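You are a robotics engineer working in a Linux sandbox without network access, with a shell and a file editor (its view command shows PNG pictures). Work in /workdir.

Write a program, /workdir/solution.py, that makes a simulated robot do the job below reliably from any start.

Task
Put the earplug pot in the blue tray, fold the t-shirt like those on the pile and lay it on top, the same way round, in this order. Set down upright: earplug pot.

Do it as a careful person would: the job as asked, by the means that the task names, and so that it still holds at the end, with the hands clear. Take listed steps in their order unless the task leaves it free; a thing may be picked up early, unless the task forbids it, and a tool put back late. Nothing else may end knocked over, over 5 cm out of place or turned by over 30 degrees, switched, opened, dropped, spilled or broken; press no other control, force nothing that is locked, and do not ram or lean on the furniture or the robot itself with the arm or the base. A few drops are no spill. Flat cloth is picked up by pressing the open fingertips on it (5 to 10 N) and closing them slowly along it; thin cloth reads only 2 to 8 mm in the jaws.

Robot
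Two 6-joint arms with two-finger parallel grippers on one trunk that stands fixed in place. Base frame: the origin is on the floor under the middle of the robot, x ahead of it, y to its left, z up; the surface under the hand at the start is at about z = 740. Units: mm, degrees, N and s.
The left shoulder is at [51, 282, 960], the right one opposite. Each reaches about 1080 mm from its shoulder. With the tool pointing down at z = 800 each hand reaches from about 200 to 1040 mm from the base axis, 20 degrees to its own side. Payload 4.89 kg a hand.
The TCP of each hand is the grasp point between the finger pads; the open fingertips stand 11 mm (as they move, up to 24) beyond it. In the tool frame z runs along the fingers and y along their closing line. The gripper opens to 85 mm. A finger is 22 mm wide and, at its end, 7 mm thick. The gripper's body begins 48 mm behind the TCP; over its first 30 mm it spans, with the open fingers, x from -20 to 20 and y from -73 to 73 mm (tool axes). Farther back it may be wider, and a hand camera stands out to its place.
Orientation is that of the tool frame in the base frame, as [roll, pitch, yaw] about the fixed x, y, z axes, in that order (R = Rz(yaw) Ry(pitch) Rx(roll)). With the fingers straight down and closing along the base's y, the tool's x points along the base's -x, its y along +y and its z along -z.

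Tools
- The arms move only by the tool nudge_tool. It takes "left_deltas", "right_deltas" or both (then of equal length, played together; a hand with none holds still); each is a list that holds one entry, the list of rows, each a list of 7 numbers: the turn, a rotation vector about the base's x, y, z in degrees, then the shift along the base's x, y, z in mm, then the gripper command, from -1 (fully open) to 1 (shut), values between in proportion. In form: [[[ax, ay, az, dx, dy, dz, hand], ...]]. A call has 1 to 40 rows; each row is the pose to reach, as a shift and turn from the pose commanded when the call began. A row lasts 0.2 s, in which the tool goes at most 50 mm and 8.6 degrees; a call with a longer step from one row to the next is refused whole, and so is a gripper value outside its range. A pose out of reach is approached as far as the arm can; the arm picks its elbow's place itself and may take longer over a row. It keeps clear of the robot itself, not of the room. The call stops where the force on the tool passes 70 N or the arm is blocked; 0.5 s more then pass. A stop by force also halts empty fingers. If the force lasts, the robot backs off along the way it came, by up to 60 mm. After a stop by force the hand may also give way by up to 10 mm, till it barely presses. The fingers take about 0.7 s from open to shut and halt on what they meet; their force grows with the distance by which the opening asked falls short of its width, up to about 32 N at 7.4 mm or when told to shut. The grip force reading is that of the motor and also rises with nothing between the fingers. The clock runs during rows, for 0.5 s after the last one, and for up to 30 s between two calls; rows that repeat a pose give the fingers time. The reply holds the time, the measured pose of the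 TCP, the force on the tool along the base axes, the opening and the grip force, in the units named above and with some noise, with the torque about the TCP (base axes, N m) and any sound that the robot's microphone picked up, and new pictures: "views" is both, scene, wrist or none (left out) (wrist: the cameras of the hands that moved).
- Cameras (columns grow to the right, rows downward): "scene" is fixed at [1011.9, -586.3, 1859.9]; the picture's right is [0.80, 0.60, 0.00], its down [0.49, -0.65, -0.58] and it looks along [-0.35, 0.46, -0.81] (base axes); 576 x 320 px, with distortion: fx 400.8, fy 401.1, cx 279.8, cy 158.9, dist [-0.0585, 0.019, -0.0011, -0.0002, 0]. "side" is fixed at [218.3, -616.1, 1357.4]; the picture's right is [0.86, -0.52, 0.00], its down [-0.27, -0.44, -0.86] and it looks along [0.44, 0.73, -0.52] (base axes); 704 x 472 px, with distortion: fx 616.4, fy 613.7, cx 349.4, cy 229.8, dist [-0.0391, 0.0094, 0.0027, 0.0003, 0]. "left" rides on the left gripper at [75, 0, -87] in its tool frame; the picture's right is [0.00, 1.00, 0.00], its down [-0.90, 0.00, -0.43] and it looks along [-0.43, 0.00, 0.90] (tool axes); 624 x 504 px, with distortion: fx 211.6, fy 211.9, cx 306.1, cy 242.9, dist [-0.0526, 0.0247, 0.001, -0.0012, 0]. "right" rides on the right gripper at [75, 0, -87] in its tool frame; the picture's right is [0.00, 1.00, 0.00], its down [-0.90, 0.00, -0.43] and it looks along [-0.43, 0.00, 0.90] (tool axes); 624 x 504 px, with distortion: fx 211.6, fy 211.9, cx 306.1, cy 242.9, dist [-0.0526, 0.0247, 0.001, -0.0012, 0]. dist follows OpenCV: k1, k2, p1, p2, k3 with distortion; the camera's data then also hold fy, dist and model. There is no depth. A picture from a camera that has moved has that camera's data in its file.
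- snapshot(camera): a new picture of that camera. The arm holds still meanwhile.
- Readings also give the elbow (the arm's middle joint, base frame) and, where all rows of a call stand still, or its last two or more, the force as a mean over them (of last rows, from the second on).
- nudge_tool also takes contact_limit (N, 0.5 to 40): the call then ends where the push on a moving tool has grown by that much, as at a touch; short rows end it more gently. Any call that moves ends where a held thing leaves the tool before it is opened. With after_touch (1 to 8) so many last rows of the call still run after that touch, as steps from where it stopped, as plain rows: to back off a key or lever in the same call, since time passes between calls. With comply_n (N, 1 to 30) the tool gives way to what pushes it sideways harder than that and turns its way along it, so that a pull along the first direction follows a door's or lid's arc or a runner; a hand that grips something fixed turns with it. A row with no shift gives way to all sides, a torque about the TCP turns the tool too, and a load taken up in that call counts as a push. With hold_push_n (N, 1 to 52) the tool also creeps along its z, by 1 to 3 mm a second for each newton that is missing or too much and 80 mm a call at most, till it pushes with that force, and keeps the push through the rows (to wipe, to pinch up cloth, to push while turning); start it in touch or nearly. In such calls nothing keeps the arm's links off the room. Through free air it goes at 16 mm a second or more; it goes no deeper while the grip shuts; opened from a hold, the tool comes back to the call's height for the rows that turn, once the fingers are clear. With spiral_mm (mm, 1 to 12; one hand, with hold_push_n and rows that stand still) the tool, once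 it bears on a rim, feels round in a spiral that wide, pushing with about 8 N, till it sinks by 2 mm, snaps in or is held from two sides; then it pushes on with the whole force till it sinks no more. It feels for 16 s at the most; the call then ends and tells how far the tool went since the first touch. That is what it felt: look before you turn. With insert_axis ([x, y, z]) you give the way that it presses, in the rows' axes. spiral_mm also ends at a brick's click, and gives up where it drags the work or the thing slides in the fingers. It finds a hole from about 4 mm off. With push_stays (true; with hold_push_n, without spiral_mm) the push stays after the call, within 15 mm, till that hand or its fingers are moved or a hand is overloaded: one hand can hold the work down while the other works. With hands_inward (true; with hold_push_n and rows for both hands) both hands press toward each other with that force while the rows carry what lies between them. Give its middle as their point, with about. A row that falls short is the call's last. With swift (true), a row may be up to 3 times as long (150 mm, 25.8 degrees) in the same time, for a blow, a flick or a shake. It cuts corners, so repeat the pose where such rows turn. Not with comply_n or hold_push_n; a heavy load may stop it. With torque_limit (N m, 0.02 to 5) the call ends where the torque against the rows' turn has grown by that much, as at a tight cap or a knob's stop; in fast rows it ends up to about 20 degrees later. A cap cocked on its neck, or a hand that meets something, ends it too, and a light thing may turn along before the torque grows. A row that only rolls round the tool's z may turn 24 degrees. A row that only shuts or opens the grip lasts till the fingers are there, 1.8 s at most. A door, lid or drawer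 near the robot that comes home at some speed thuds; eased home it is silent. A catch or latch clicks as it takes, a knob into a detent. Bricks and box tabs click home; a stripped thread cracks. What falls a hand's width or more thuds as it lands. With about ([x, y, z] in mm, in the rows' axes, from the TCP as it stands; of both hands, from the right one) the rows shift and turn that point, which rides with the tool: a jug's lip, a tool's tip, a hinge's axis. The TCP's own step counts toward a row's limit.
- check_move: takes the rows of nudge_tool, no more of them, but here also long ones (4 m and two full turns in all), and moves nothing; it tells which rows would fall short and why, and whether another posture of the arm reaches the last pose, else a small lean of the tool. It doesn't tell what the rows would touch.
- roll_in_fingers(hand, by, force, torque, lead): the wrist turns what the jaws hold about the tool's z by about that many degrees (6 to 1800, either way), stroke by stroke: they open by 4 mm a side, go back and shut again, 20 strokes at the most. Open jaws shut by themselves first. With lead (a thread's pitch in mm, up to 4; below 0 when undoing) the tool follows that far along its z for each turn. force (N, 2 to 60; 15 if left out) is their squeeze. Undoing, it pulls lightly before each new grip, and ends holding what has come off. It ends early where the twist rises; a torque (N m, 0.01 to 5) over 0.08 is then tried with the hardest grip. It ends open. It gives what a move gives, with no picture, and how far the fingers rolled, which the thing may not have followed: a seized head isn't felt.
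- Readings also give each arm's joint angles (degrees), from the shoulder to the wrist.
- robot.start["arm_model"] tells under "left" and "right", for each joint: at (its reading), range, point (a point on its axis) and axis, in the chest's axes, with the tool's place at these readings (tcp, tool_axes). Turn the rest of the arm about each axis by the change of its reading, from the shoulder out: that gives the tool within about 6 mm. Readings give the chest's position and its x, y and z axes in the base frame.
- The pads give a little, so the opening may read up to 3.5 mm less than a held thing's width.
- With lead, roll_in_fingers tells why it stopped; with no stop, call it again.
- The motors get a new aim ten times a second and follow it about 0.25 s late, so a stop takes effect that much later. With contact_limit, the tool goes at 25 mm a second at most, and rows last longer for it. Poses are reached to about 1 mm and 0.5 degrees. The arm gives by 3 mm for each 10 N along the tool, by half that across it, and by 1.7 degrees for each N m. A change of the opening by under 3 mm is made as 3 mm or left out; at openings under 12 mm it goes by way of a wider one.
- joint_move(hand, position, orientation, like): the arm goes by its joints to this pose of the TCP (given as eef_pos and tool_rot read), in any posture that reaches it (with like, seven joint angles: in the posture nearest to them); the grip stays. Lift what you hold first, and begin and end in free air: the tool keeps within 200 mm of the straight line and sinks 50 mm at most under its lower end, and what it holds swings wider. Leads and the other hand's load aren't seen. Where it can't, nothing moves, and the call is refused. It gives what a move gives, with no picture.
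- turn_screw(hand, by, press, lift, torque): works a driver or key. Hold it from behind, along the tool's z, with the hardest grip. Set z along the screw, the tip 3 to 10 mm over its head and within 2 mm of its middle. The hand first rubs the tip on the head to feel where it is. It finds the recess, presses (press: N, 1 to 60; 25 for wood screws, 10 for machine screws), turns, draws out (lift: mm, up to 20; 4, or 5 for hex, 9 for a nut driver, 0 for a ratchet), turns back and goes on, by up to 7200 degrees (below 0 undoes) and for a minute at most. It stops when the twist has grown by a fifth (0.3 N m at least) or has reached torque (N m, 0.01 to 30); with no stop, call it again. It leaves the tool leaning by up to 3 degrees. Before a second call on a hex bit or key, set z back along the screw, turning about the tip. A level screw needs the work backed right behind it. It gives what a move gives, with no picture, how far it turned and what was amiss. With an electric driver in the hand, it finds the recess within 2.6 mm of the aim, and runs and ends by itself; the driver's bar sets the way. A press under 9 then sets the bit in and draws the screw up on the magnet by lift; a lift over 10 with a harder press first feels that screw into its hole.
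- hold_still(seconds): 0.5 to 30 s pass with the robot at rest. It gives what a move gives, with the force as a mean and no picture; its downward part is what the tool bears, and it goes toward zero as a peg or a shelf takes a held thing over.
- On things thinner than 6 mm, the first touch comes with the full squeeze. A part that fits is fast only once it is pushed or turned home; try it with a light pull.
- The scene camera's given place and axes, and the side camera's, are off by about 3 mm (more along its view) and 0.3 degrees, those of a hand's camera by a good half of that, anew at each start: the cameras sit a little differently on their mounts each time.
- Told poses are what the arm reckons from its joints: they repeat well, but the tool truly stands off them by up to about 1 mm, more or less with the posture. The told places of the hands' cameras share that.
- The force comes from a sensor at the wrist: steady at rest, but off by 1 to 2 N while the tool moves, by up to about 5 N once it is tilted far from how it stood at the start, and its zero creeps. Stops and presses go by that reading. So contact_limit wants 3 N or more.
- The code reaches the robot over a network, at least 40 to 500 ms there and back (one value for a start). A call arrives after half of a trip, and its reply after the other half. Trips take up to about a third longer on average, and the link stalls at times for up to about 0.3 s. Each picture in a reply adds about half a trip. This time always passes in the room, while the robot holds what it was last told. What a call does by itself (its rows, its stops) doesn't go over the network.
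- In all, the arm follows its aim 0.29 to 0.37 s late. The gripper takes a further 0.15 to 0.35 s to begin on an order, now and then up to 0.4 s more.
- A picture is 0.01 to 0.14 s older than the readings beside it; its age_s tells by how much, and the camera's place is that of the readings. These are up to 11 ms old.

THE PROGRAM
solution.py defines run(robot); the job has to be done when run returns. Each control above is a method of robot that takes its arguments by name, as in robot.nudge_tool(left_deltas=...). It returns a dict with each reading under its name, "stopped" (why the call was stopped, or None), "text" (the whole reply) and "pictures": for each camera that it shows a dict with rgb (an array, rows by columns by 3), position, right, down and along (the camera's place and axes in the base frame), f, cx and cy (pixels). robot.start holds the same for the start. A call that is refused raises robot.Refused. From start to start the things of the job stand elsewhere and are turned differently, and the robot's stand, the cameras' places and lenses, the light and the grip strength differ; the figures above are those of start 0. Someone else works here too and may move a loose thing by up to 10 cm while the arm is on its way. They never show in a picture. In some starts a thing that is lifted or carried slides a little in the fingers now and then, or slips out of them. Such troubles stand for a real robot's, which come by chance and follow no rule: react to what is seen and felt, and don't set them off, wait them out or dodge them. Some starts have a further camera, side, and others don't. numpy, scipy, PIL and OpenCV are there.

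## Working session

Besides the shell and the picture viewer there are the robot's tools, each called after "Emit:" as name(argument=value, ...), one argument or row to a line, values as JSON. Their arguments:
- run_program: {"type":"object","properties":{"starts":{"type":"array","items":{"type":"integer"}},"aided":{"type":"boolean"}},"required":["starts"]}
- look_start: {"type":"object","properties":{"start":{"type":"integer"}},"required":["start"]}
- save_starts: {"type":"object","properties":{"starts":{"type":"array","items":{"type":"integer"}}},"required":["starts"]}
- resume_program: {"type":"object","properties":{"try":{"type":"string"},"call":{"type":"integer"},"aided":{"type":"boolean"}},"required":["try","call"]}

Start 0 reads:
time: 0.0
left_eef_pos: [606.1, 251.1, 1076.0]
left_tool_rot: [-180.0, 0.0, -180.0]
left_wrist_force: [0.0, 0.0, 0.0]
left_ft_torque: [0.0, 0.0, 0.0]
left_grip_width: 85.0
left_grasp_force: 0.0
left_joint angles: [3.6, 9.3, 0.0, 89.8, 99.0, 90.0, 3.6]
left_elbow: [128.0, 409.1, 1379.0]
right_eef_pos: [552.5, -222.4, 1071.1]
right_tool_rot: [180.0, 0.0, -180.0]
right_wrist_force: [0.0, 0.0, 0.0]
right_ft_torque: [0.0, 0.0, 0.0]
right_grip_width: 85.0
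right_grasp_force: 0.1
right_joint angles: [7.2, 3.8, 0.0, 96.7, 100.5, 90.0, 7.2]
right_elbow: [87.0, -410.1, 1384.1]
chest position: [-0.1, 0.1, 959.9]
chest axes: [[1.0, -0.0002, 0.0], [0.0002, 1.0, 0.0], [0.0, 0.0, 1.0]]
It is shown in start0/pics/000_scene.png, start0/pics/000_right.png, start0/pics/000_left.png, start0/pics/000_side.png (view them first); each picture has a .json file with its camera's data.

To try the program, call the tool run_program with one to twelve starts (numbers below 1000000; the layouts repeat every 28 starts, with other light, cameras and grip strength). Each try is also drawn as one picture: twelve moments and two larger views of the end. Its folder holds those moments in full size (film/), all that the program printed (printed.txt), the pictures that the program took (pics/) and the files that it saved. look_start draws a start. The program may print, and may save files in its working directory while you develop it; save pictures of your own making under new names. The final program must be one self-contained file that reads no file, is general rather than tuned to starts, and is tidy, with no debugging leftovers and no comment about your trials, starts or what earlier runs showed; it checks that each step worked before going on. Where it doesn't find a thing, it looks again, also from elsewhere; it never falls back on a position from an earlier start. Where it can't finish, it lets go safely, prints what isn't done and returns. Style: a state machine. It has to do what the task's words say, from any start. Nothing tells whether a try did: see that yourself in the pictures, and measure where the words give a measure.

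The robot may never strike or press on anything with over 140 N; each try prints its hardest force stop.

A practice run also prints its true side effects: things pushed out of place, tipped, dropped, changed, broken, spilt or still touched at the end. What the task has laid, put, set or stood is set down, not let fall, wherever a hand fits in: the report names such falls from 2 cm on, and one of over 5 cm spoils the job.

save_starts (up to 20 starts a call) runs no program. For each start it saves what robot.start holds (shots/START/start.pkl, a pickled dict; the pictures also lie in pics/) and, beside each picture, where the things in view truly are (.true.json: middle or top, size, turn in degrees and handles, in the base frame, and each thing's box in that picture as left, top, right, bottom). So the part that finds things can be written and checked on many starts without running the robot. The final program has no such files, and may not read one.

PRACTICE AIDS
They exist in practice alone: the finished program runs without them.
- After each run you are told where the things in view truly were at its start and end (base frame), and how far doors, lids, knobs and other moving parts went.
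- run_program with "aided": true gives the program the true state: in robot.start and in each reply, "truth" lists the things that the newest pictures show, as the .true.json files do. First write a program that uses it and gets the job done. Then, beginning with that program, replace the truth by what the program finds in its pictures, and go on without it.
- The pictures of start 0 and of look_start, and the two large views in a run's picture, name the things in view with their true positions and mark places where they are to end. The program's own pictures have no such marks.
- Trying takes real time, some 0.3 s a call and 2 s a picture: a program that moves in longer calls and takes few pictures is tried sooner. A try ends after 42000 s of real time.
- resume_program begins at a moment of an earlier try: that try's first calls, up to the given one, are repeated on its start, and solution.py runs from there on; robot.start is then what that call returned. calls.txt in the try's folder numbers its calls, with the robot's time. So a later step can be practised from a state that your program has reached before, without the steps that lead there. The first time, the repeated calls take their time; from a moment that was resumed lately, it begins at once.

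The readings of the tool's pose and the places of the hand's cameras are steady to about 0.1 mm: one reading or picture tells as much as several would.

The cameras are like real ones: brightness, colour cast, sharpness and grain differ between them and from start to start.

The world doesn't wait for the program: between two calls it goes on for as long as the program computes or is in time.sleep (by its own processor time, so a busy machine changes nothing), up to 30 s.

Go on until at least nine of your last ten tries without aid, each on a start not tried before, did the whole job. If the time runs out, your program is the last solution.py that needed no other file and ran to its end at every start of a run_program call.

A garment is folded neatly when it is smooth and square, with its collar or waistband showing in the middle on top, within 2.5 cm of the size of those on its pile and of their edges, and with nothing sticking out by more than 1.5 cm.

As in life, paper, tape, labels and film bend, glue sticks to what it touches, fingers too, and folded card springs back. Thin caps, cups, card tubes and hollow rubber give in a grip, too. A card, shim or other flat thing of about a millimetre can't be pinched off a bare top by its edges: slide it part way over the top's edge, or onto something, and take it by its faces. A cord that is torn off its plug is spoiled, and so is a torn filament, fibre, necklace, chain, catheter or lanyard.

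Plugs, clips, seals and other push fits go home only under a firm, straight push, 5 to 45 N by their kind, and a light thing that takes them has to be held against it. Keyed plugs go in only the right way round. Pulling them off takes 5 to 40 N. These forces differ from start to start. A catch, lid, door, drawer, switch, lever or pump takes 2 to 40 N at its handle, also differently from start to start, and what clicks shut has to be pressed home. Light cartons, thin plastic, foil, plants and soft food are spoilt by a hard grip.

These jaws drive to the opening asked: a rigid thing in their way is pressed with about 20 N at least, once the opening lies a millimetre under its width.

```bash
cd /workdir; ls -laR . | head -50; cat start0/pics/*.json; nproc; free -g; python3 -V; python3 -c "import cv2,scipy,numpy;print(cv2.__version__,scipy.__version__,numpy.__version__)"; pip list 2>/dev/null
```

```text
.:
total 16
drwxr-xr-x  4 agent agent 4096 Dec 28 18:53 .
drwxr-xr-x 22 root  root  4096 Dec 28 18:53 ..
drwxr-xr-x  2 agent agent 4096 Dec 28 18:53 pics
drwxr-xr-x  3 agent agent 4096 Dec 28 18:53 start0

./pics:
total 8
drwxr-xr-x 2 agent agent 4096 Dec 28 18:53 .
drwxr-xr-x 4 agent agent 4096 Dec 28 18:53 ..

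./start0:
total 12
drwxr-xr-x 3 agent agent 4096 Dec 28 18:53 .
drwxr-xr-x 4 agent agent 4096 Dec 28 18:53 ..
drwxr-xr-x 2 agent agent 4096 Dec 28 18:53 pics

./start0/pics:
total 1544
drwxr-xr-x 2 agent agent   4096 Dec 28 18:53 .
drwxr-xr-x 3 agent agent   4096 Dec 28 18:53 ..
-rw-r--r-- 1 agent agent    267 Jan  1  1970 000_left.json
-rw-r--r-- 1 agent agent 426487 Jan  1  1970 000_left.png
-rw-r--r-- 1 agent agent    270 Jan  1  1970 000_right.json
-rw-r--r-- 1 agent agent 390355 Jan  1  1970 000_right.png
-rw-r--r-- 1 agent agent    276 Jan  1  1970 000_scene.json
-rw-r--r-- 1 agent agent 276711 Jan  1  1970 000_scene.png
-rw-r--r-- 1 agent agent    275 Jan  1  1970 000_side.json
-rw-r--r-- 1 agent agent 453183 Jan  1  1970 000_side.png
{"position": [530.8, 250.6, 1162.8], "right": [-0.0012, 1.0, 0.0017], "down": [0.903, 0.0004, 0.4297], "along": [0.4297, 0.002, -0.903], "f": 211.6, "cx": 306.1, "cy": 242.9, "fy": 211.9, "dist": [-0.0526, 0.0247, 0.001, -0.0012, 0], "model": "radial", "age_s": 0.02}{"position": [478.8, -222.1, 1158.1], "right": [-0.0011, 1.0, 0.0016], "down": [0.903, 0.0004, 0.4296], "along": [0.4296, 0.0019, -0.903], "f": 211.6, "cx": 306.1, "cy": 242.9, "fy": 211.9, "dist": [-0.0526, 0.0247, 0.001, -0.0012, 0], "model": "radial", "age_s": 0.033}{"position": [1011.9, -586.3, 1859.9], "right": [0.7991, 0.6012, 0.0], "down": [0.4897, -0.6509, -0.5802], "along": [-0.3488, 0.4636, -0.8145], "f": 400.8, "cx": 279.8, "cy": 158.9, "fy": 401.1, "dist": [-0.0585, 0.019, -0.0011, -0.0002, 0], "model": "radial", "age_s": 0.063}{"position": [218.3, -616.1, 1357.4], "right": [0.8557, -0.5175, 0.0], "down": [-0.2669, -0.4413, -0.8567], "along": [0.4434, 0.7331, -0.5158], "f": 616.4, "cx": 349.4, "cy": 229.8, "fy": 613.7, "dist": [-0.0391, 0.0094, 0.0027, 0.0003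, 0], "model": "radial", "age_s": 0.092}2
               total        used        free      shared  buff/cache   available
Mem:               3           0           3           0           0           3
Swap:              0           0           0
Python 3.13.15
4.12.0 1.16.1 2.3.5
```

View /workdir/start0/pics/000_scene.png

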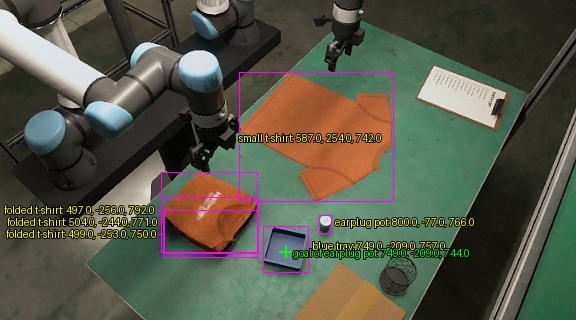

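View /workdir/start0/pics/000_right.png

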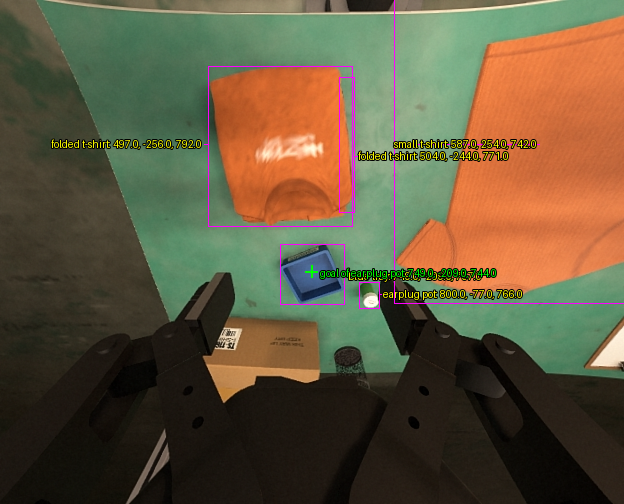

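View /workdir/start0/pics/000_left.png

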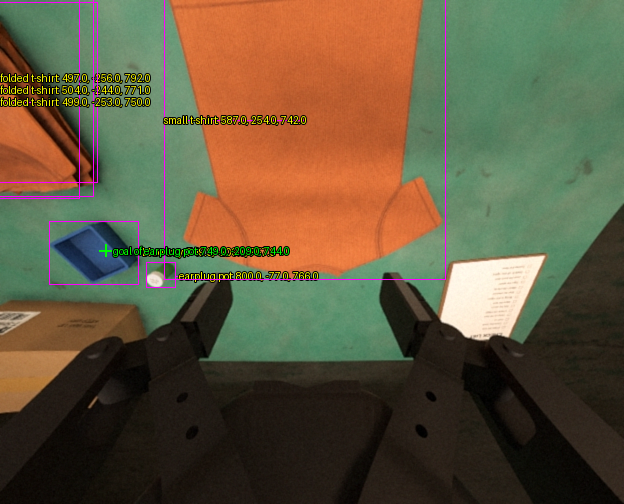

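View /workdir/start0/pics/000_side.png

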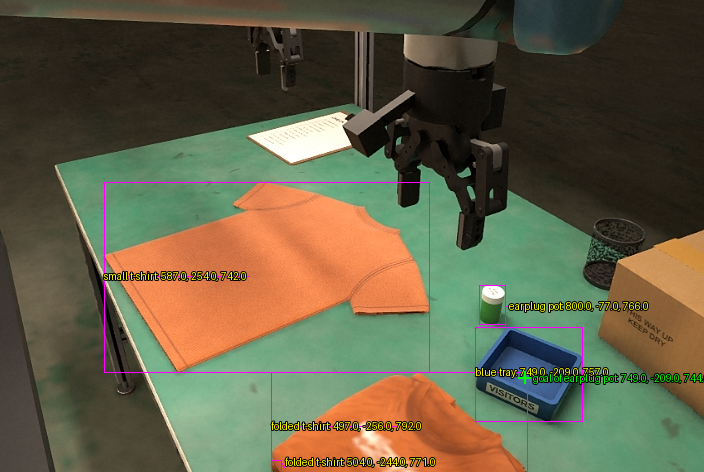

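Emit:
save_starts(
  starts=[0,1,2,3,4,5,6,7,8,9,10,11,12,13],
)

```text
shots/0: start.pkl, pics/000_scene.true.json, pics/000_right.true.json, pics/000_left.true.json, pics/000_side.true.json
shots/1: start.pkl, pics/000_scene.true.json, pics/000_right.true.json, pics/000_left.true.json, pics/000_side.true.json
shots/2: start.pkl, pics/000_scene.true.json, pics/000_right.true.json, pics/000_left.true.json, pics/000_side.true.json
shots/3: start.pkl, pics/000_scene.true.json, pics/000_right.true.json, pics/000_left.true.json, pics/000_side.true.json
shots/4: start.pkl, pics/000_scene.true.json, pics/000_right.true.json, pics/000_left.true.json, pics/000_side.true.json
shots/5: start.pkl, pics/000_scene.true.json, pics/000_right.true.json, pics/000_left.true.json, pics/000_side.true.json
shots/6: start.pkl, pics/000_scene.true.json, pics/000_right.true.json, pics/000_left.true.json, pics/000_side.true.json
shots/7: start.pkl, pics/000_scene.true.json, pics/000_right.true.json, pics/000_left.true.json, pics/000_side.true.json
shots/8: start.pkl, pics/000_scene.true.json, pics/000_right.true.json, pics/000_left.true.json, pics/000_side.true.json
shots/9: start.pkl, pics/000_scene.true.json, pics/000_right.true.json, pics/000_left.true.json, pics/000_side.true.json
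shots/10: start.pkl, pics/000_scene.true.json, pics/000_right.true.json, pics/000_left.true.json, pics/000_side.true.json
shots/11: start.pkl, pics/000_scene.true.json, pics/000_right.true.json, pics/000_left.true.json, pics/000_side.true.json
shots/12: start.pkl, pics/000_scene.true.json, pics/000_right.true.json, pics/000_left.true.json, pics/000_side.true.json
shots/13: start.pkl, pics/000_scene.true.json, pics/000_right.true.json, pics/000_left.true.json, pics/000_side.true.json
```

```bash
cd /workdir; ls -R shots | head -40
```

```text
shots:
0
1
10
11
12
13
2
3
4
5
6
7
8
9

shots/0:
pics
start.pkl

shots/0/pics:
000_left.json
000_left.png
000_left.true.json
000_right.json
000_right.png
000_right.true.json
000_scene.json
000_scene.png
000_scene.true.json
000_side.json
000_side.png
000_side.true.json

shots/1:
pics
start.pkl

shots/1/pics:
000_left.json
```

```bash
cd /workdir; cat shots/0/pics/000_scene.true.json; echo; python3 -c "
import pickle
d=pickle.load(open('shots/0/start.pkl','rb'))
for k,v in d.items():
    if k=='pictures':
        for c,p in v.items(): print(c,{a:(b.shape if a=='rgb' else b) for a,b in p.items()})
    else: print(k,':',v)
"
for i in $(seq 0 13); do echo == $i; ls shots/$i/pics | grep png | tr '\n' ' '; done
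```

```text
{"time_s": 0.0, "things": [{"name": "earplug pot", "centre": [800.0, -77.0, 766.0], "size": [34.0, 34.0, 52.0], "yaw": -107.0, "tilt": 0, "foot_top_z": [740.0, 792.0], "box": [319, 215, 331, 233]}, {"name": "tray", "top": [749.0, -209.0, 744.0], "size": [92.0, 92.0], "yaw": -67.0}, {"name": "small t-shirt", "centre": [587.0, 254.0, 742.0], "corners": [[732.0, -11.0, 743.0], [695.0, 537.0, 743.0], [316.0, 419.0, 742.0], [340.0, 55.0, 742.0]], "top_z": 747.0, "own_corners": [[340.0, 55.0, 742.0], [316.0, 419.0, 742.0], [695.0, 537.0, 743.0], [732.0, -11.0, 743.0]], "lies_open": 1.0, "neck": [810.0, 270.0, 742.0], "box": [239, 72, 393, 201]}, {"name": "folded t-shirt", "centre": [497.0, -256.0, 792.0], "size": [215.0, 244.0, 21.0], "yaw": -84.0, "tilt": 0, "foot_top_z": [781.0, 802.0], "box": [161, 172, 257, 252]}, {"name": "folded t-shirt", "centre": [504.0, -244.0, 771.0], "size": [215.0, 244.0, 21.0], "yaw": -83.0, "tilt": 0, "foot_top_z": [759.0, 783.0], "box": [164, 197, 258, 253]}, {"name": "folded t-shirt", "centre": [499.0, -253.0, 750.0], "size": [215.0, 244.0, 21.0], "yaw": -85.0, "tilt": 0, "foot_top_z": [738.0, 762.0], "box": [163, 210, 257, 257]}, {"name": "blue tray", "centre": [749.0, -209.0, 757.0], "size": [108.0, 108.0, 35.0], "yaw": -67.0, "tilt": 0, "foot_top_z": [740.0, 775.0], "box": [263, 226, 308, 272]}]}
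stopped : None
text : time: 0.0
left_eef_pos: [606.1, 251.1, 1076.0]
left_tool_rot: [-180.0, 0.0, -180.0]
left_wrist_force: [0.0, 0.0, 0.0]
left_ft_torque: [0.0, 0.0, 0.0]
left_grip_width: 85.0
left_grasp_force: 0.0
left_joint angles: [3.6, 9.3, 0.0, 89.8, 99.0, 90.0, 3.6]
left_elbow: [128.0, 409.1, 1379.0]
right_eef_pos: [552.5, -222.4, 1071.1]
right_tool_rot: [180.0, 0.0, -180.0]
right_wrist_force: [0.0, 0.0, 0.0]
right_ft_torque: [0.0, 0.0, 0.0]
right_grip_width: 85.0
right_grasp_force: 0.1
right_joint angles: [7.2, 3.8, 0.0, 96.7, 100.5, 90.0, 7.2]
right_elbow: [87.0, -410.1, 1384.1]
chest position: [-0.1, 0.1, 959.9]
chest axes: [[1.0, -0.0002, 0.0], [0.0002, 1.0, 0.0], [0.0, 0.0, 1.0]]
time : 0.0
left_eef_pos : [606.1, 251.1, 1076.0]
left_tool_rot : [-180.0, 0.0, -180.0]
left_wrist_force : [0.0, 0.0, 0.0]
left_ft_torque : [0.0, 0.0, 0.0]
left_grip_width : 85.0
left_grasp_force : 0.0
left_joint angles : [3.6, 9.3, 0.0, 89.8, 99.0, 90.0, 3.6]
left_elbow : [128.0, 409.1, 1379.0]
right_eef_pos : [552.5, -222.4, 1071.1]
right_tool_rot : [180.0, 0.0, -180.0]
right_wrist_force : [0.0, 0.0, 0.0]
right_ft_torque : [0.0, 0.0, 0.0]
right_grip_width : 85.0
right_grasp_force : 0.1
right_joint angles : [7.2, 3.8, 0.0, 96.7, 100.5, 90.0, 7.2]
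right_elbow : [87.0, -410.1, 1384.1]
chest position : [-0.1, 0.1, 959.9]
chest axes : [[1.0, -0.0002, 0.0], [0.0002, 1.0, 0.0], [0.0, 0.0, 1.0]]
scene {'position': array([1011.9, -586.3, 1859.9]), 'right': array([0.7991, 0.6012, 0.    ]), 'down': array([ 0.4897, -0.6509, -0.5802]), 'along': array([-0.3488,  0.4636, -0.8145]), 'f': 400.8, 'cx': 279.8, 'cy': 158.9, 'fy': 401.1, 'dist': array([-0.0585,  0.019 , -0.0011, -0.0002,  0.    ]), 'model': 'radial', 'age_s': 0.063, 'rgb': (320, 576, 3)}
right {'position': array([ 478.8, -222.1, 1158.1]), 'right': array([-0.0011,  1.    ,  0.0016]), 'down': array([9.030e-01, 4.000e-04, 4.296e-01]), 'along': array([ 0.4296,  0.0019, -0.903 ]), 'f': 211.6, 'cx': 306.1, 'cy': 242.9, 'fy': 211.9, 'dist': array([-0.0526,  0.0247,  0.001 , -0.0012,  0.    ]), 'model': 'radial', 'age_s': 0.033, 'rgb': (504, 624, 3)}
left {'position': array([ 530.8,  250.6, 1162.8]), 'right': array([-0.0012,  1.    ,  0.0017]), 'down': array([9.030e-01, 4.000e-04, 4.297e-01]), 'along': array([ 0.4297,  0.002 , -0.903 ]), 'f': 211.6, 'cx': 306.1, 'cy': 242.9, 'fy': 211.9, 'dist': array([-0.0526,  0.0247,  0.001 , -0.0012,  0.    ]), 'model': 'radial', 'age_s': 0.02, 'rgb': (504, 624, 3)}
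side {'position': array([ 218.3, -616.1, 1357.4]), 'right': array([ 0.8557, -0.5175,  0.    ]), 'down': array([-0.2669, -0.4413, -0.8567]), 'along': array([ 0.4434,  0.7331, -0.5158]), 'f': 616.4, 'cx': 349.4, 'cy': 229.8, 'fy': 613.7, 'dist': array([-0.0391,  0.0094,  0.0027,  0.0003,  0.    ]), 'model': 'radial', 'age_s': 0.092, 'rgb': (472, 704, 3)}
arm_model : {'left': {'at': [3.63, 9.27, 0.0, 89.76, 99.05, 90.0, 3.62], 'range': [[-170.0, 170.0], [-95.0, 112.0], [0.0, 0.0], [2.0, 164.0], [-66.0, 273.0], [-170.0, 170.0], [-175.0, 175.0]], 'point': [[60.0, 420.0, 0.0], [51.3, 282.3, 0.0], [51.3, 282.3, 0.0], [127.9, 408.7, 419.4], [514.3, 384.2, 357.9], [506.2, 257.4, 357.9], [606.0, 251.1, 257.9]], 'axis': [[0.0, 0.0, -1.0], [0.0633, 0.998, 0.0], [0.0, 0.0, 0.0], [0.0633, 0.998, 0.0], [-0.0633, -0.998, 0.0], [0.998, -0.0633, 0.0002], [-0.0002, 0.0, 1.0]], 'slides': [False, False, False, False, False, False, False], 'tcp': [606.1, 251.1, 115.9], 'tool_axes': [[-1.0, 0.0003, -0.0002], [0.0003, 1.0, 0.0], [0.0002, 0.0, -1.0]]}, 'right': {'at': [7.23, 3.78, 0.0, 96.66, 100.45, 90.0, 7.24], 'range': [[-170.0, 170.0], [-95.0, 112.0], [0.0, 0.0], [2.0, 164.0], [-66.0, 273.0], [-170.0, 170.0], [-175.0, 175.0]], 'point': [[60.0, -420.0, 0.0], [42.6, -283.1, 0.0], [42.6, -283.1, 0.0], [86.9, -409.5, 424.1], [469.4, -361.0, 353.0], [453.4, -235.0, 353.0], [552.6, -222.4, 253.0]], 'axis': [[0.0, 0.0, 1.0], [-0.1259, 0.992, 0.0], [0.0, 0.0, 0.0], [-0.1259, 0.992, 0.0], [0.1259, -0.992, 0.0], [-0.992, -0.1259, -0.0001], [0.0001, 0.0, -1.0]], 'slides': [False, False, False, False, False, False, False], 'tcp': [552.6, -222.4, 111.0], 'tool_axes': [[-1.0, 0.0002, -0.0001], [0.0002, 1.0, 0.0], [0.0001, 0.0, -1.0]]}}
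== 0
000_left.png 000_right.png 000_scene.png 000_side.png == 1
000_left.png 000_right.png 000_scene.png 000_side.png == 2
000_left.png 000_right.png 000_scene.png 000_side.png == 3
000_left.png 000_right.png 000_scene.png 000_side.png == 4
000_left.png 000_right.png 000_scene.png 000_side.png == 5
000_left.png 000_right.png 000_scene.png 000_side.png == 6
000_left.png 000_right.png 000_scene.png 000_side.png == 7
000_left.png 000_right.png 000_scene.png 000_side.png == 8
000_left.png 000_right.png 000_scene.png 000_side.png == 9
000_left.png 000_right.png 000_scene.png 000_side.png == 10
000_left.png 000_right.png 000_scene.png 000_side.png == 11
000_left.png 000_right.png 000_scene.png 000_side.png == 12
000_left.png 000_right.png 000_scene.png 000_side.png == 13
000_left.png 000_right.png 000_scene.png 000_side.png 
```

```bash
cd /workdir; mkdir -p dev; cat > dev/mont.py <<'E'
import pickle,sys,numpy as np,cv2
def load(i): return pickle.load(open(f'/workdir/shots/{i}/start.pkl','rb'))
if __name__=='__main__':
    cam=sys.argv[1]; ids=[int(a) for a in sys.argv[3:]]
    ims=[]
    for i in ids:
        p=load(i)['pictures']
        im=p[cam]['rgb'].copy() if cam in p else np.zeros((320,576,3),np.uint8)
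        cv2.putText(im,str(i),(5,20),0,0.7,(255,255,0),2); ims.append(im)
    h=max(i.shape[0] for i in ims); w=max(i.shape[1] for i in ims)
    n=3; r=(len(ims)+n-1)//n
    M=np.zeros((r*h,n*w,3),np.uint8)
    for k,im in enumerate(ims): M[k//n*h:k//n*h+im.shape[0],k%n*w:k%n*w+im.shape[1]]=im
    cv2.imwrite(sys.argv[2],M[...,::-1])
E
python3 dev/mont.py scene dev/m1.png $(seq 0 13)
python3 - <<'E'
import json,glob
for i in range(14):
    T={}
    for f in glob.glob(f'/workdir/shots/{i}/pics/*.true.json'):
        for t in json.load(open(f))['things']:
            t.pop('box',None); T[json.dumps(t)]=t
    print('==',i)
    for t in T.values():
        if 'corners' in t: print('  ',t['name'],t['centre'],t['own_corners'],t['neck'],t['top_z'])
        else: print('  ',t['name'],t.get('centre',t.get('top')),t['size'],t['yaw'],t.get('foot_top_z'))
E
```

```text
== 0
   earplug pot [800.0, -77.0, 766.0] [34.0, 34.0, 52.0] -107.0 [740.0, 792.0]
   tray [749.0, -209.0, 744.0] [92.0, 92.0] -67.0 None
   small t-shirt [587.0, 254.0, 742.0] [[340.0, 55.0, 742.0], [316.0, 419.0, 742.0], [695.0, 537.0, 743.0], [732.0, -11.0, 743.0]] [810.0, 270.0, 742.0] 747.0
   folded t-shirt [497.0, -256.0, 792.0] [215.0, 244.0, 21.0] -84.0 [781.0, 802.0]
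   folded t-shirt [504.0, -244.0, 771.0] [215.0, 244.0, 21.0] -83.0 [759.0, 783.0]
   folded t-shirt [499.0, -253.0, 750.0] [215.0, 244.0, 21.0] -85.0 [738.0, 762.0]
   blue tray [749.0, -209.0, 757.0] [108.0, 108.0, 35.0] -67.0 [740.0, 775.0]
== 1
   earplug pot [820.0, -6.0, 766.0] [34.0, 34.0, 52.0] -150.0 [740.0, 792.0]
   tray [698.0, -205.0, 744.0] [92.0, 92.0] -90.0 None
   small t-shirt [680.0, 362.0, 742.0] [[417.0, 185.0, 742.0], [424.0, 549.0, 742.0], [813.0, 633.0, 743.0], [801.0, 85.0, 742.0]] [904.0, 357.0, 742.0] 747.0
   blue tray [698.0, -205.0, 757.0] [108.0, 108.0, 35.0] -90.0 [740.0, 775.0]
   folded t-shirt [482.0, -114.0, 792.0] [215.0, 244.0, 21.0] -91.0 [781.0, 802.0]
   folded t-shirt [487.0, -108.0, 771.0] [215.0, 244.0, 21.0] -90.0 [759.0, 783.0]
   folded t-shirt [480.0, -117.0, 750.0] [215.0, 244.0, 21.0] -92.0 [738.0, 762.0]
   carton [1000.0, -250.0, 810.0] [300.0, 200.0, 140.0] -94.0 [740.0, 880.0]
== 2
   earplug pot [733.0, -162.0, 766.0] [34.0, 34.0, 52.0] -133.0 [740.0, 792.0]
   tray [772.0, -320.0, 744.0] [92.0, 92.0] -98.0 None
   small t-shirt [638.0, 222.0, 742.0] [[378.0, 40.0, 742.0], [379.0, 405.0, 742.0], [765.0, 496.0, 743.0], [764.0, -53.0, 743.0]] [862.0, 221.0, 742.0] 747.0
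   folded t-shirt [511.0, -250.0, 792.0] [215.0, 244.0, 21.0] -91.0 [781.0, 802.0]
   folded t-shirt [516.0, -244.0, 771.0] [215.0, 244.0, 21.0] -90.0 [759.0, 783.0]
   folded t-shirt [510.0, -253.0, 750.0] [215.0, 244.0, 21.0] -92.0 [738.0, 762.0]
   blue tray [772.0, -320.0, 757.0] [108.0, 108.0, 35.0] -98.0 [740.0, 775.0]
== 3
   earplug pot [638.0, -101.0, 766.0] [34.0, 34.0, 52.0] 96.0 [740.0, 792.0]
   tray [863.0, -170.0, 744.0] [92.0, 92.0] -84.0 None
   small t-shirt [686.0, 234.0, 742.0] [[418.0, 65.0, 742.0], [435.0, 429.0, 742.0], [826.0, 503.0, 743.0], [800.0, -46.0, 742.0]] [910.0, 224.0, 742.0] 748.0
   folded t-shirt [521.0, -281.0, 792.0] [215.0, 244.0, 21.0] -85.0 [781.0, 802.0]
   folded t-shirt [528.0, -271.0, 771.0] [215.0, 244.0, 21.0] -84.0 [759.0, 783.0]
   folded t-shirt [524.0, -280.0, 750.0] [215.0, 244.0, 21.0] -87.0 [738.0, 762.0]
   blue tray [863.0, -170.0, 757.0] [108.0, 108.0, 35.0] -84.0 [740.0, 775.0]
   carton [1050.0, -400.0, 810.0] [300.0, 200.0, 140.0] -94.0 [740.0, 880.0]
== 4
   earplug pot [803.0, -99.0, 766.0] [34.0, 34.0, 52.0] 36.0 [740.0, 792.0]
   tray [819.0, -235.0, 744.0] [92.0, 92.0] -86.0 None
   small t-shirt [669.0, 282.0, 742.0] [[400.0, 114.0, 742.0], [419.0, 478.0, 742.0], [810.0, 550.0, 743.0], [781.0, 2.0, 743.0]] [893.0, 271.0, 742.0] 749.0
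   folded t-shirt [547.0, -110.0, 792.0] [215.0, 244.0, 21.0] -93.0 [781.0, 802.0]
   folded t-shirt [551.0, -106.0, 771.0] [215.0, 244.0, 21.0] -92.0 [759.0, 783.0]
   folded t-shirt [545.0, -114.0, 750.0] [215.0, 244.0, 21.0] -94.0 [738.0, 762.0]
   blue tray [819.0, -235.0, 757.0] [108.0, 108.0, 35.0] -86.0 [740.0, 775.0]
== 5
   earplug pot [928.0, -233.0, 766.0] [34.0, 34.0, 52.0] -62.0 [740.0, 792.0]
   tray [754.0, -304.0, 744.0] [92.0, 92.0] 75.0 None
   small t-shirt [633.0, 183.0, 742.0] [[367.0, 10.0, 742.0], [380.0, 374.0, 742.0], [770.0, 452.0, 743.0], [750.0, -96.0, 743.0]] [857.0, 174.0, 742.0] 747.0
   folded t-shirt [520.0, -308.0, 792.0] [215.0, 244.0, 21.0] -88.0 [781.0, 802.0]
   blue tray [754.0, -304.0, 757.0] [108.0, 108.0, 35.0] 75.0 [740.0, 775.0]
   folded t-shirt [527.0, -300.0, 771.0] [215.0, 244.0, 21.0] -87.0 [759.0, 783.0]
   folded t-shirt [520.0, -309.0, 750.0] [215.0, 244.0, 21.0] -89.0 [738.0, 762.0]
== 6
   earplug pot [853.0, -108.0, 766.0] [34.0, 34.0, 52.0] -40.0 [740.0, 792.0]
   tray [770.0, -310.0, 744.0] [92.0, 92.0] -114.0 None
   small t-shirt [709.0, 213.0, 742.0] [[448.0, 32.0, 742.0], [451.0, 397.0, 742.0], [838.0, 486.0, 743.0], [834.0, -62.0, 743.0]] [933.0, 211.0, 742.0] 749.0
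   folded t-shirt [528.0, -282.0, 792.0] [215.0, 244.0, 21.0] -85.0 [781.0, 802.0]
   folded t-shirt [535.0, -271.0, 771.0] [215.0, 244.0, 21.0] -83.0 [759.0, 783.0]
   folded t-shirt [530.0, -280.0, 750.0] [215.0, 244.0, 21.0] -86.0 [738.0, 762.0]
   blue tray [770.0, -310.0, 757.0] [108.0, 108.0, 35.0] -114.0 [740.0, 775.0]
== 7
   earplug pot [898.0, -224.0, 766.0] [34.0, 34.0, 52.0] -129.0 [740.0, 792.0]
   tray [803.0, -370.0, 744.0] [92.0, 92.0] -75.0 None
   small t-shirt [703.0, 130.0, 742.0] [[437.0, -44.0, 742.0], [450.0, 321.0, 742.0], [839.0, 399.0, 743.0], [820.0, -149.0, 743.0]] [927.0, 122.0, 742.0] 748.0
   folded t-shirt [578.0, -292.0, 792.0] [215.0, 244.0, 21.0] -92.0 [781.0, 802.0]
   folded t-shirt [582.0, -288.0, 771.0] [215.0, 244.0, 21.0] -91.0 [759.0, 783.0]
   blue tray [803.0, -370.0, 757.0] [108.0, 108.0, 35.0] -75.0 [740.0, 775.0]
   folded t-shirt [576.0, -296.0, 750.0] [215.0, 244.0, 21.0] -93.0 [738.0, 762.0]
== 8
   earplug pot [739.0, 54.0, 766.0] [34.0, 34.0, 52.0] 106.0 [740.0, 792.0]
   tray [910.0, -103.0, 744.0] [92.0, 92.0] -87.0 None
   small t-shirt [759.0, 300.0, 742.0] [[499.0, 117.0, 742.0], [499.0, 482.0, 743.0], [886.0, 574.0, 743.0], [886.0, 25.0, 743.0]] [983.0, 300.0, 742.0] 747.0
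   folded t-shirt [645.0, -171.0, 792.0] [215.0, 244.0, 21.0] -102.0 [781.0, 802.0]
   folded t-shirt [650.0, -176.0, 771.0] [215.0, 244.0, 21.0] -101.0 [759.0, 783.0]
   folded t-shirt [644.0, -179.0, 750.0] [215.0, 244.0, 21.0] -104.0 [738.0, 762.0]
== 9
   earplug pot [789.0, -69.0, 766.0] [34.0, 34.0, 52.0] 152.0 [740.0, 792.0]
   tray [771.0, -194.0, 744.0] [92.0, 92.0] -96.0 None
   small t-shirt [595.0, 275.0, 742.0] [[325.0, 109.0, 742.0], [347.0, 473.0, 742.0], [738.0, 542.0, 743.0], [705.0, -6.0, 743.0]] [819.0, 262.0, 742.0] 747.0
   folded t-shirt [501.0, -198.0, 792.0] [215.0, 244.0, 21.0] -97.0 [781.0, 802.0]
   folded t-shirt [505.0, -198.0, 771.0] [215.0, 244.0, 21.0] -96.0 [759.0, 783.0]
   folded t-shirt [499.0, -205.0, 750.0] [215.0, 244.0, 21.0] -98.0 [738.0, 762.0]
   blue tray [771.0, -194.0, 757.0] [108.0, 108.0, 35.0] -96.0 [740.0, 775.0]
== 10
   earplug pot [686.0, -187.0, 766.0] [34.0, 34.0, 52.0] -9.0 [740.0, 792.0]
   tray [916.0, -151.0, 744.0] [92.0, 92.0] 82.0 None
   small t-shirt [685.0, 170.0, 742.0] [[437.0, -28.0, 742.0], [414.0, 336.0, 742.0], [794.0, 452.0, 743.0], [829.0, -96.0, 743.0]] [909.0, 184.0, 742.0] 747.0
   folded t-shirt [585.0, -369.0, 792.0] [215.0, 244.0, 21.0] -104.0 [781.0, 802.0]
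   folded t-shirt [590.0, -372.0, 771.0] [215.0, 244.0, 21.0] -103.0 [759.0, 783.0]
   folded t-shirt [583.0, -375.0, 750.0] [215.0, 244.0, 21.0] -106.0 [738.0, 762.0]
   blue tray [916.0, -151.0, 757.0] [108.0, 108.0, 35.0] 82.0 [740.0, 775.0]
== 11
   earplug pot [652.0, 11.0, 766.0] [34.0, 34.0, 52.0] -32.0 [740.0, 792.0]
   tray [820.0, -202.0, 744.0] [92.0, 92.0] -83.0 None
   small t-shirt [702.0, 281.0, 742.0] [[449.0, 90.0, 742.0], [436.0, 454.0, 742.0], [819.0, 560.0, 743.0], [838.0, 11.0, 743.0]] [926.0, 289.0, 742.0] 747.0
   folded t-shirt [558.0, -166.0, 792.0] [215.0, 244.0, 21.0] -90.0 [781.0, 802.0]
   folded t-shirt [565.0, -160.0, 771.0] [215.0, 244.0, 21.0] -89.0 [759.0, 783.0]
   folded t-shirt [557.0, -168.0, 750.0] [215.0, 244.0, 21.0] -91.0 [738.0, 762.0]
   blue tray [820.0, -202.0, 757.0] [108.0, 108.0, 35.0] -83.0 [740.0, 775.0]
== 12
   earplug pot [740.0, -71.0, 766.0] [34.0, 34.0, 52.0] -66.0 [740.0, 792.0]
   tray [849.0, -263.0, 744.0] [92.0, 92.0] -64.0 None
   small t-shirt [683.0, 259.0, 742.0] [[410.0, 98.0, 742.0], [439.0, 462.0, 742.0], [832.0, 522.0, 743.0], [787.0, -25.0, 742.0]] [906.0, 241.0, 742.0] 747.0
   folded t-shirt [574.0, -233.0, 792.0] [215.0, 244.0, 21.0] -97.0 [781.0, 802.0]
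   folded t-shirt [579.0, -233.0, 771.0] [215.0, 244.0, 21.0] -96.0 [759.0, 783.0]
   folded t-shirt [573.0, -240.0, 750.0] [215.0, 244.0, 21.0] -99.0 [738.0, 762.0]
   blue tray [849.0, -263.0, 757.0] [108.0, 108.0, 35.0] -64.0 [740.0, 775.0]
   carton [1050.0, -350.0, 810.0] [300.0, 200.0, 140.0] -94.0 [740.0, 880.0]
== 13
   earplug pot [827.0, -234.0, 766.0] [34.0, 34.0, 52.0] 160.0 [740.0, 792.0]
   tray [824.0, -369.0, 744.0] [92.0, 92.0] -78.0 None
   small t-shirt [689.0, 161.0, 742.0] [[430.0, -23.0, 742.0], [428.0, 342.0, 742.0], [814.0, 436.0, 743.0], [817.0, -113.0, 742.0]] [913.0, 162.0, 742.0] 747.0
   folded t-shirt [589.0, -362.0, 792.0] [215.0, 244.0, 21.0] -92.0 [781.0, 802.0]
   folded t-shirt [593.0, -358.0, 771.0] [215.0, 244.0, 21.0] -91.0 [759.0, 783.0]
   folded t-shirt [587.0, -366.0, 750.0] [215.0, 244.0, 21.0] -93.0 [738.0, 762.0]
   blue tray [824.0, -369.0, 757.0] [108.0, 108.0, 35.0] -78.0 [740.0, 775.0]
```

View /workdir/dev/m1.png

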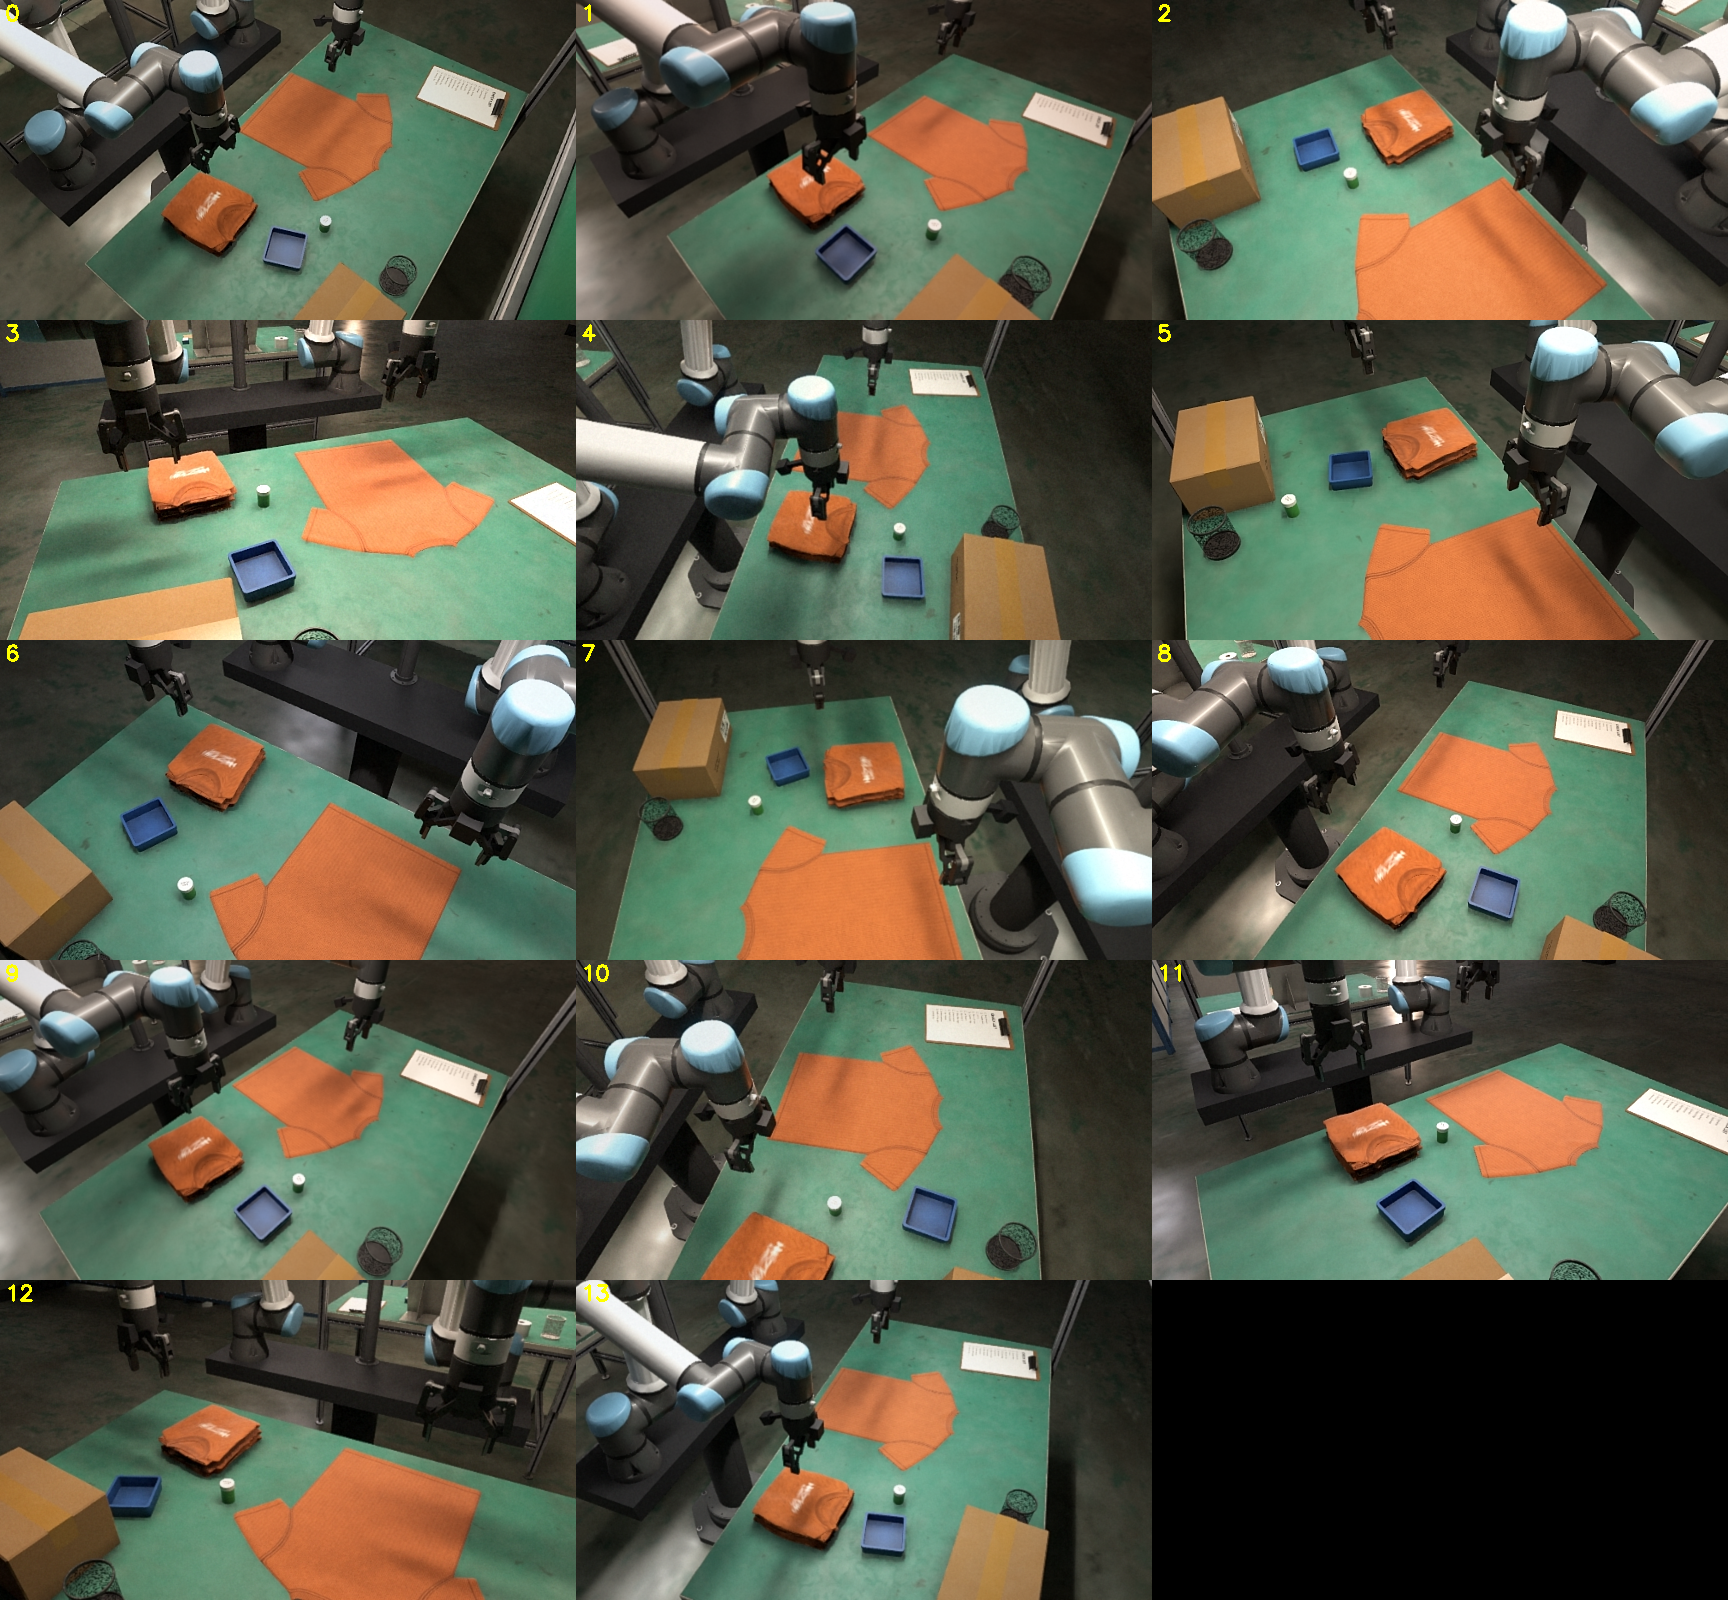

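```bash
cd /workdir; cat > dev/geo.py <<'E'
import pickle,sys,numpy as np,cv2,json
def load(i): return pickle.load(open(f'/workdir/shots/{i}/start.pkl','rb'))
def loadpic(path):
    p=json.load(open(path.replace('.png','.json')))
    p={k:(np.array(v) if isinstance(v,list) else v) for k,v in p.items()}
    p['rgb']=cv2.imread(path)[...,::-1].copy(); return p
def project(p,P):
    P=np.asarray(P,float); d=P-p['position']
    z=d@p['along']; z=np.where(z<1,np.nan,z)
    x=d@p['right']/z; y=d@p['down']/z
    k=p.get('dist',np.zeros(5)); r2=x*x+y*y
    s=1+k[0]*r2+k[1]*r2*r2+k[4]*r2**3
    xd=x*s+2*k[2]*x*y+k[3]*(r2+2*x*x); yd=y*s+k[2]*(r2+2*y*y)+2*k[3]*x*y
    return np.stack([p['f']*xd+p['cx'],p.get('fy',p['f'])*yd+p['cy']],-1)
def ortho(p,z,x0,x1,y0,y1,res=1.0,interp=cv2.INTER_CUBIC):
    # rows: x from x1 (top) to x0 ; cols: y from y1 (left) to y0
    xs=np.arange(x1,x0,-res); ys=np.arange(y1,y0,-res)
    X,Y=np.meshgrid(xs,ys,indexing='ij')
    uv=np.nan_to_num(project(p,np.stack([X,Y,np.full_like(X,z)],-1)),nan=-10).astype(np.float32)
    return cv2.remap(p['rgb'],uv[...,0],uv[...,1],interp)
def grid(im,x1,y1,res,step=50):
    im=im.copy(); h,w=im.shape[:2]
    for x in range(int(x1//step*step),int(x1-h*res),-step):
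        r=int(round((x1-x)/res)); ov=im.copy(); cv2.line(ov,(0,r),(w,r),(255,255,255),1); im=cv2.addWeighted(ov,.25,im,.75,0); cv2.putText(im,str(x),(0,r-2),0,.35,(255,255,0),1)
    for y in range(int(y1//step*step),int(y1-w*res),-step):
        c=int(round((y1-y)/res)); ov=im.copy(); cv2.line(ov,(c,0),(c,h),(255,255,255),1); im=cv2.addWeighted(ov,.25,im,.75,0); cv2.putText(im,str(y),(c+1,10),0,.35,(255,255,0),1)
    return im
def save(f,im): cv2.imwrite(f,im[...,::-1])
def tile(ims,n):
    h=max(i.shape[0] for i in ims); w=max(i.shape[1] for i in ims); r=(len(ims)+n-1)//n
    M=np.zeros((r*h,n*w,3),np.uint8)
    for k,im in enumerate(ims):
        if im.ndim==2: im=np.dstack([im]*3)
        M[k//n*h:k//n*h+im.shape[0],k%n*w:k%n*w+im.shape[1]]=im
    return M
E
cd dev; python3 - <<'E'
from geo import *
d=load(0)['pictures']
a=grid(ortho(d['left'],743,280,880,-60,600,1.0),880,600,1.0)
b=grid(ortho(d['right'],802,340,660,-420,-100,0.53),660,-100,0.53)
c=grid(ortho(d['scene'],743,280,880,-60,600,1.0),880,600,1.0)
e=cv2.resize(load(2)['pictures']['scene']['rgb'][75:185,195:315],None,fx=5.4,fy=5.4,interpolation=cv2.INTER_CUBIC)
save('o.png',tile([a,b,c,e],2))
E
python3 mont.py side m2.png 1 2 3 4 5 6
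```

```text
(no output)
```

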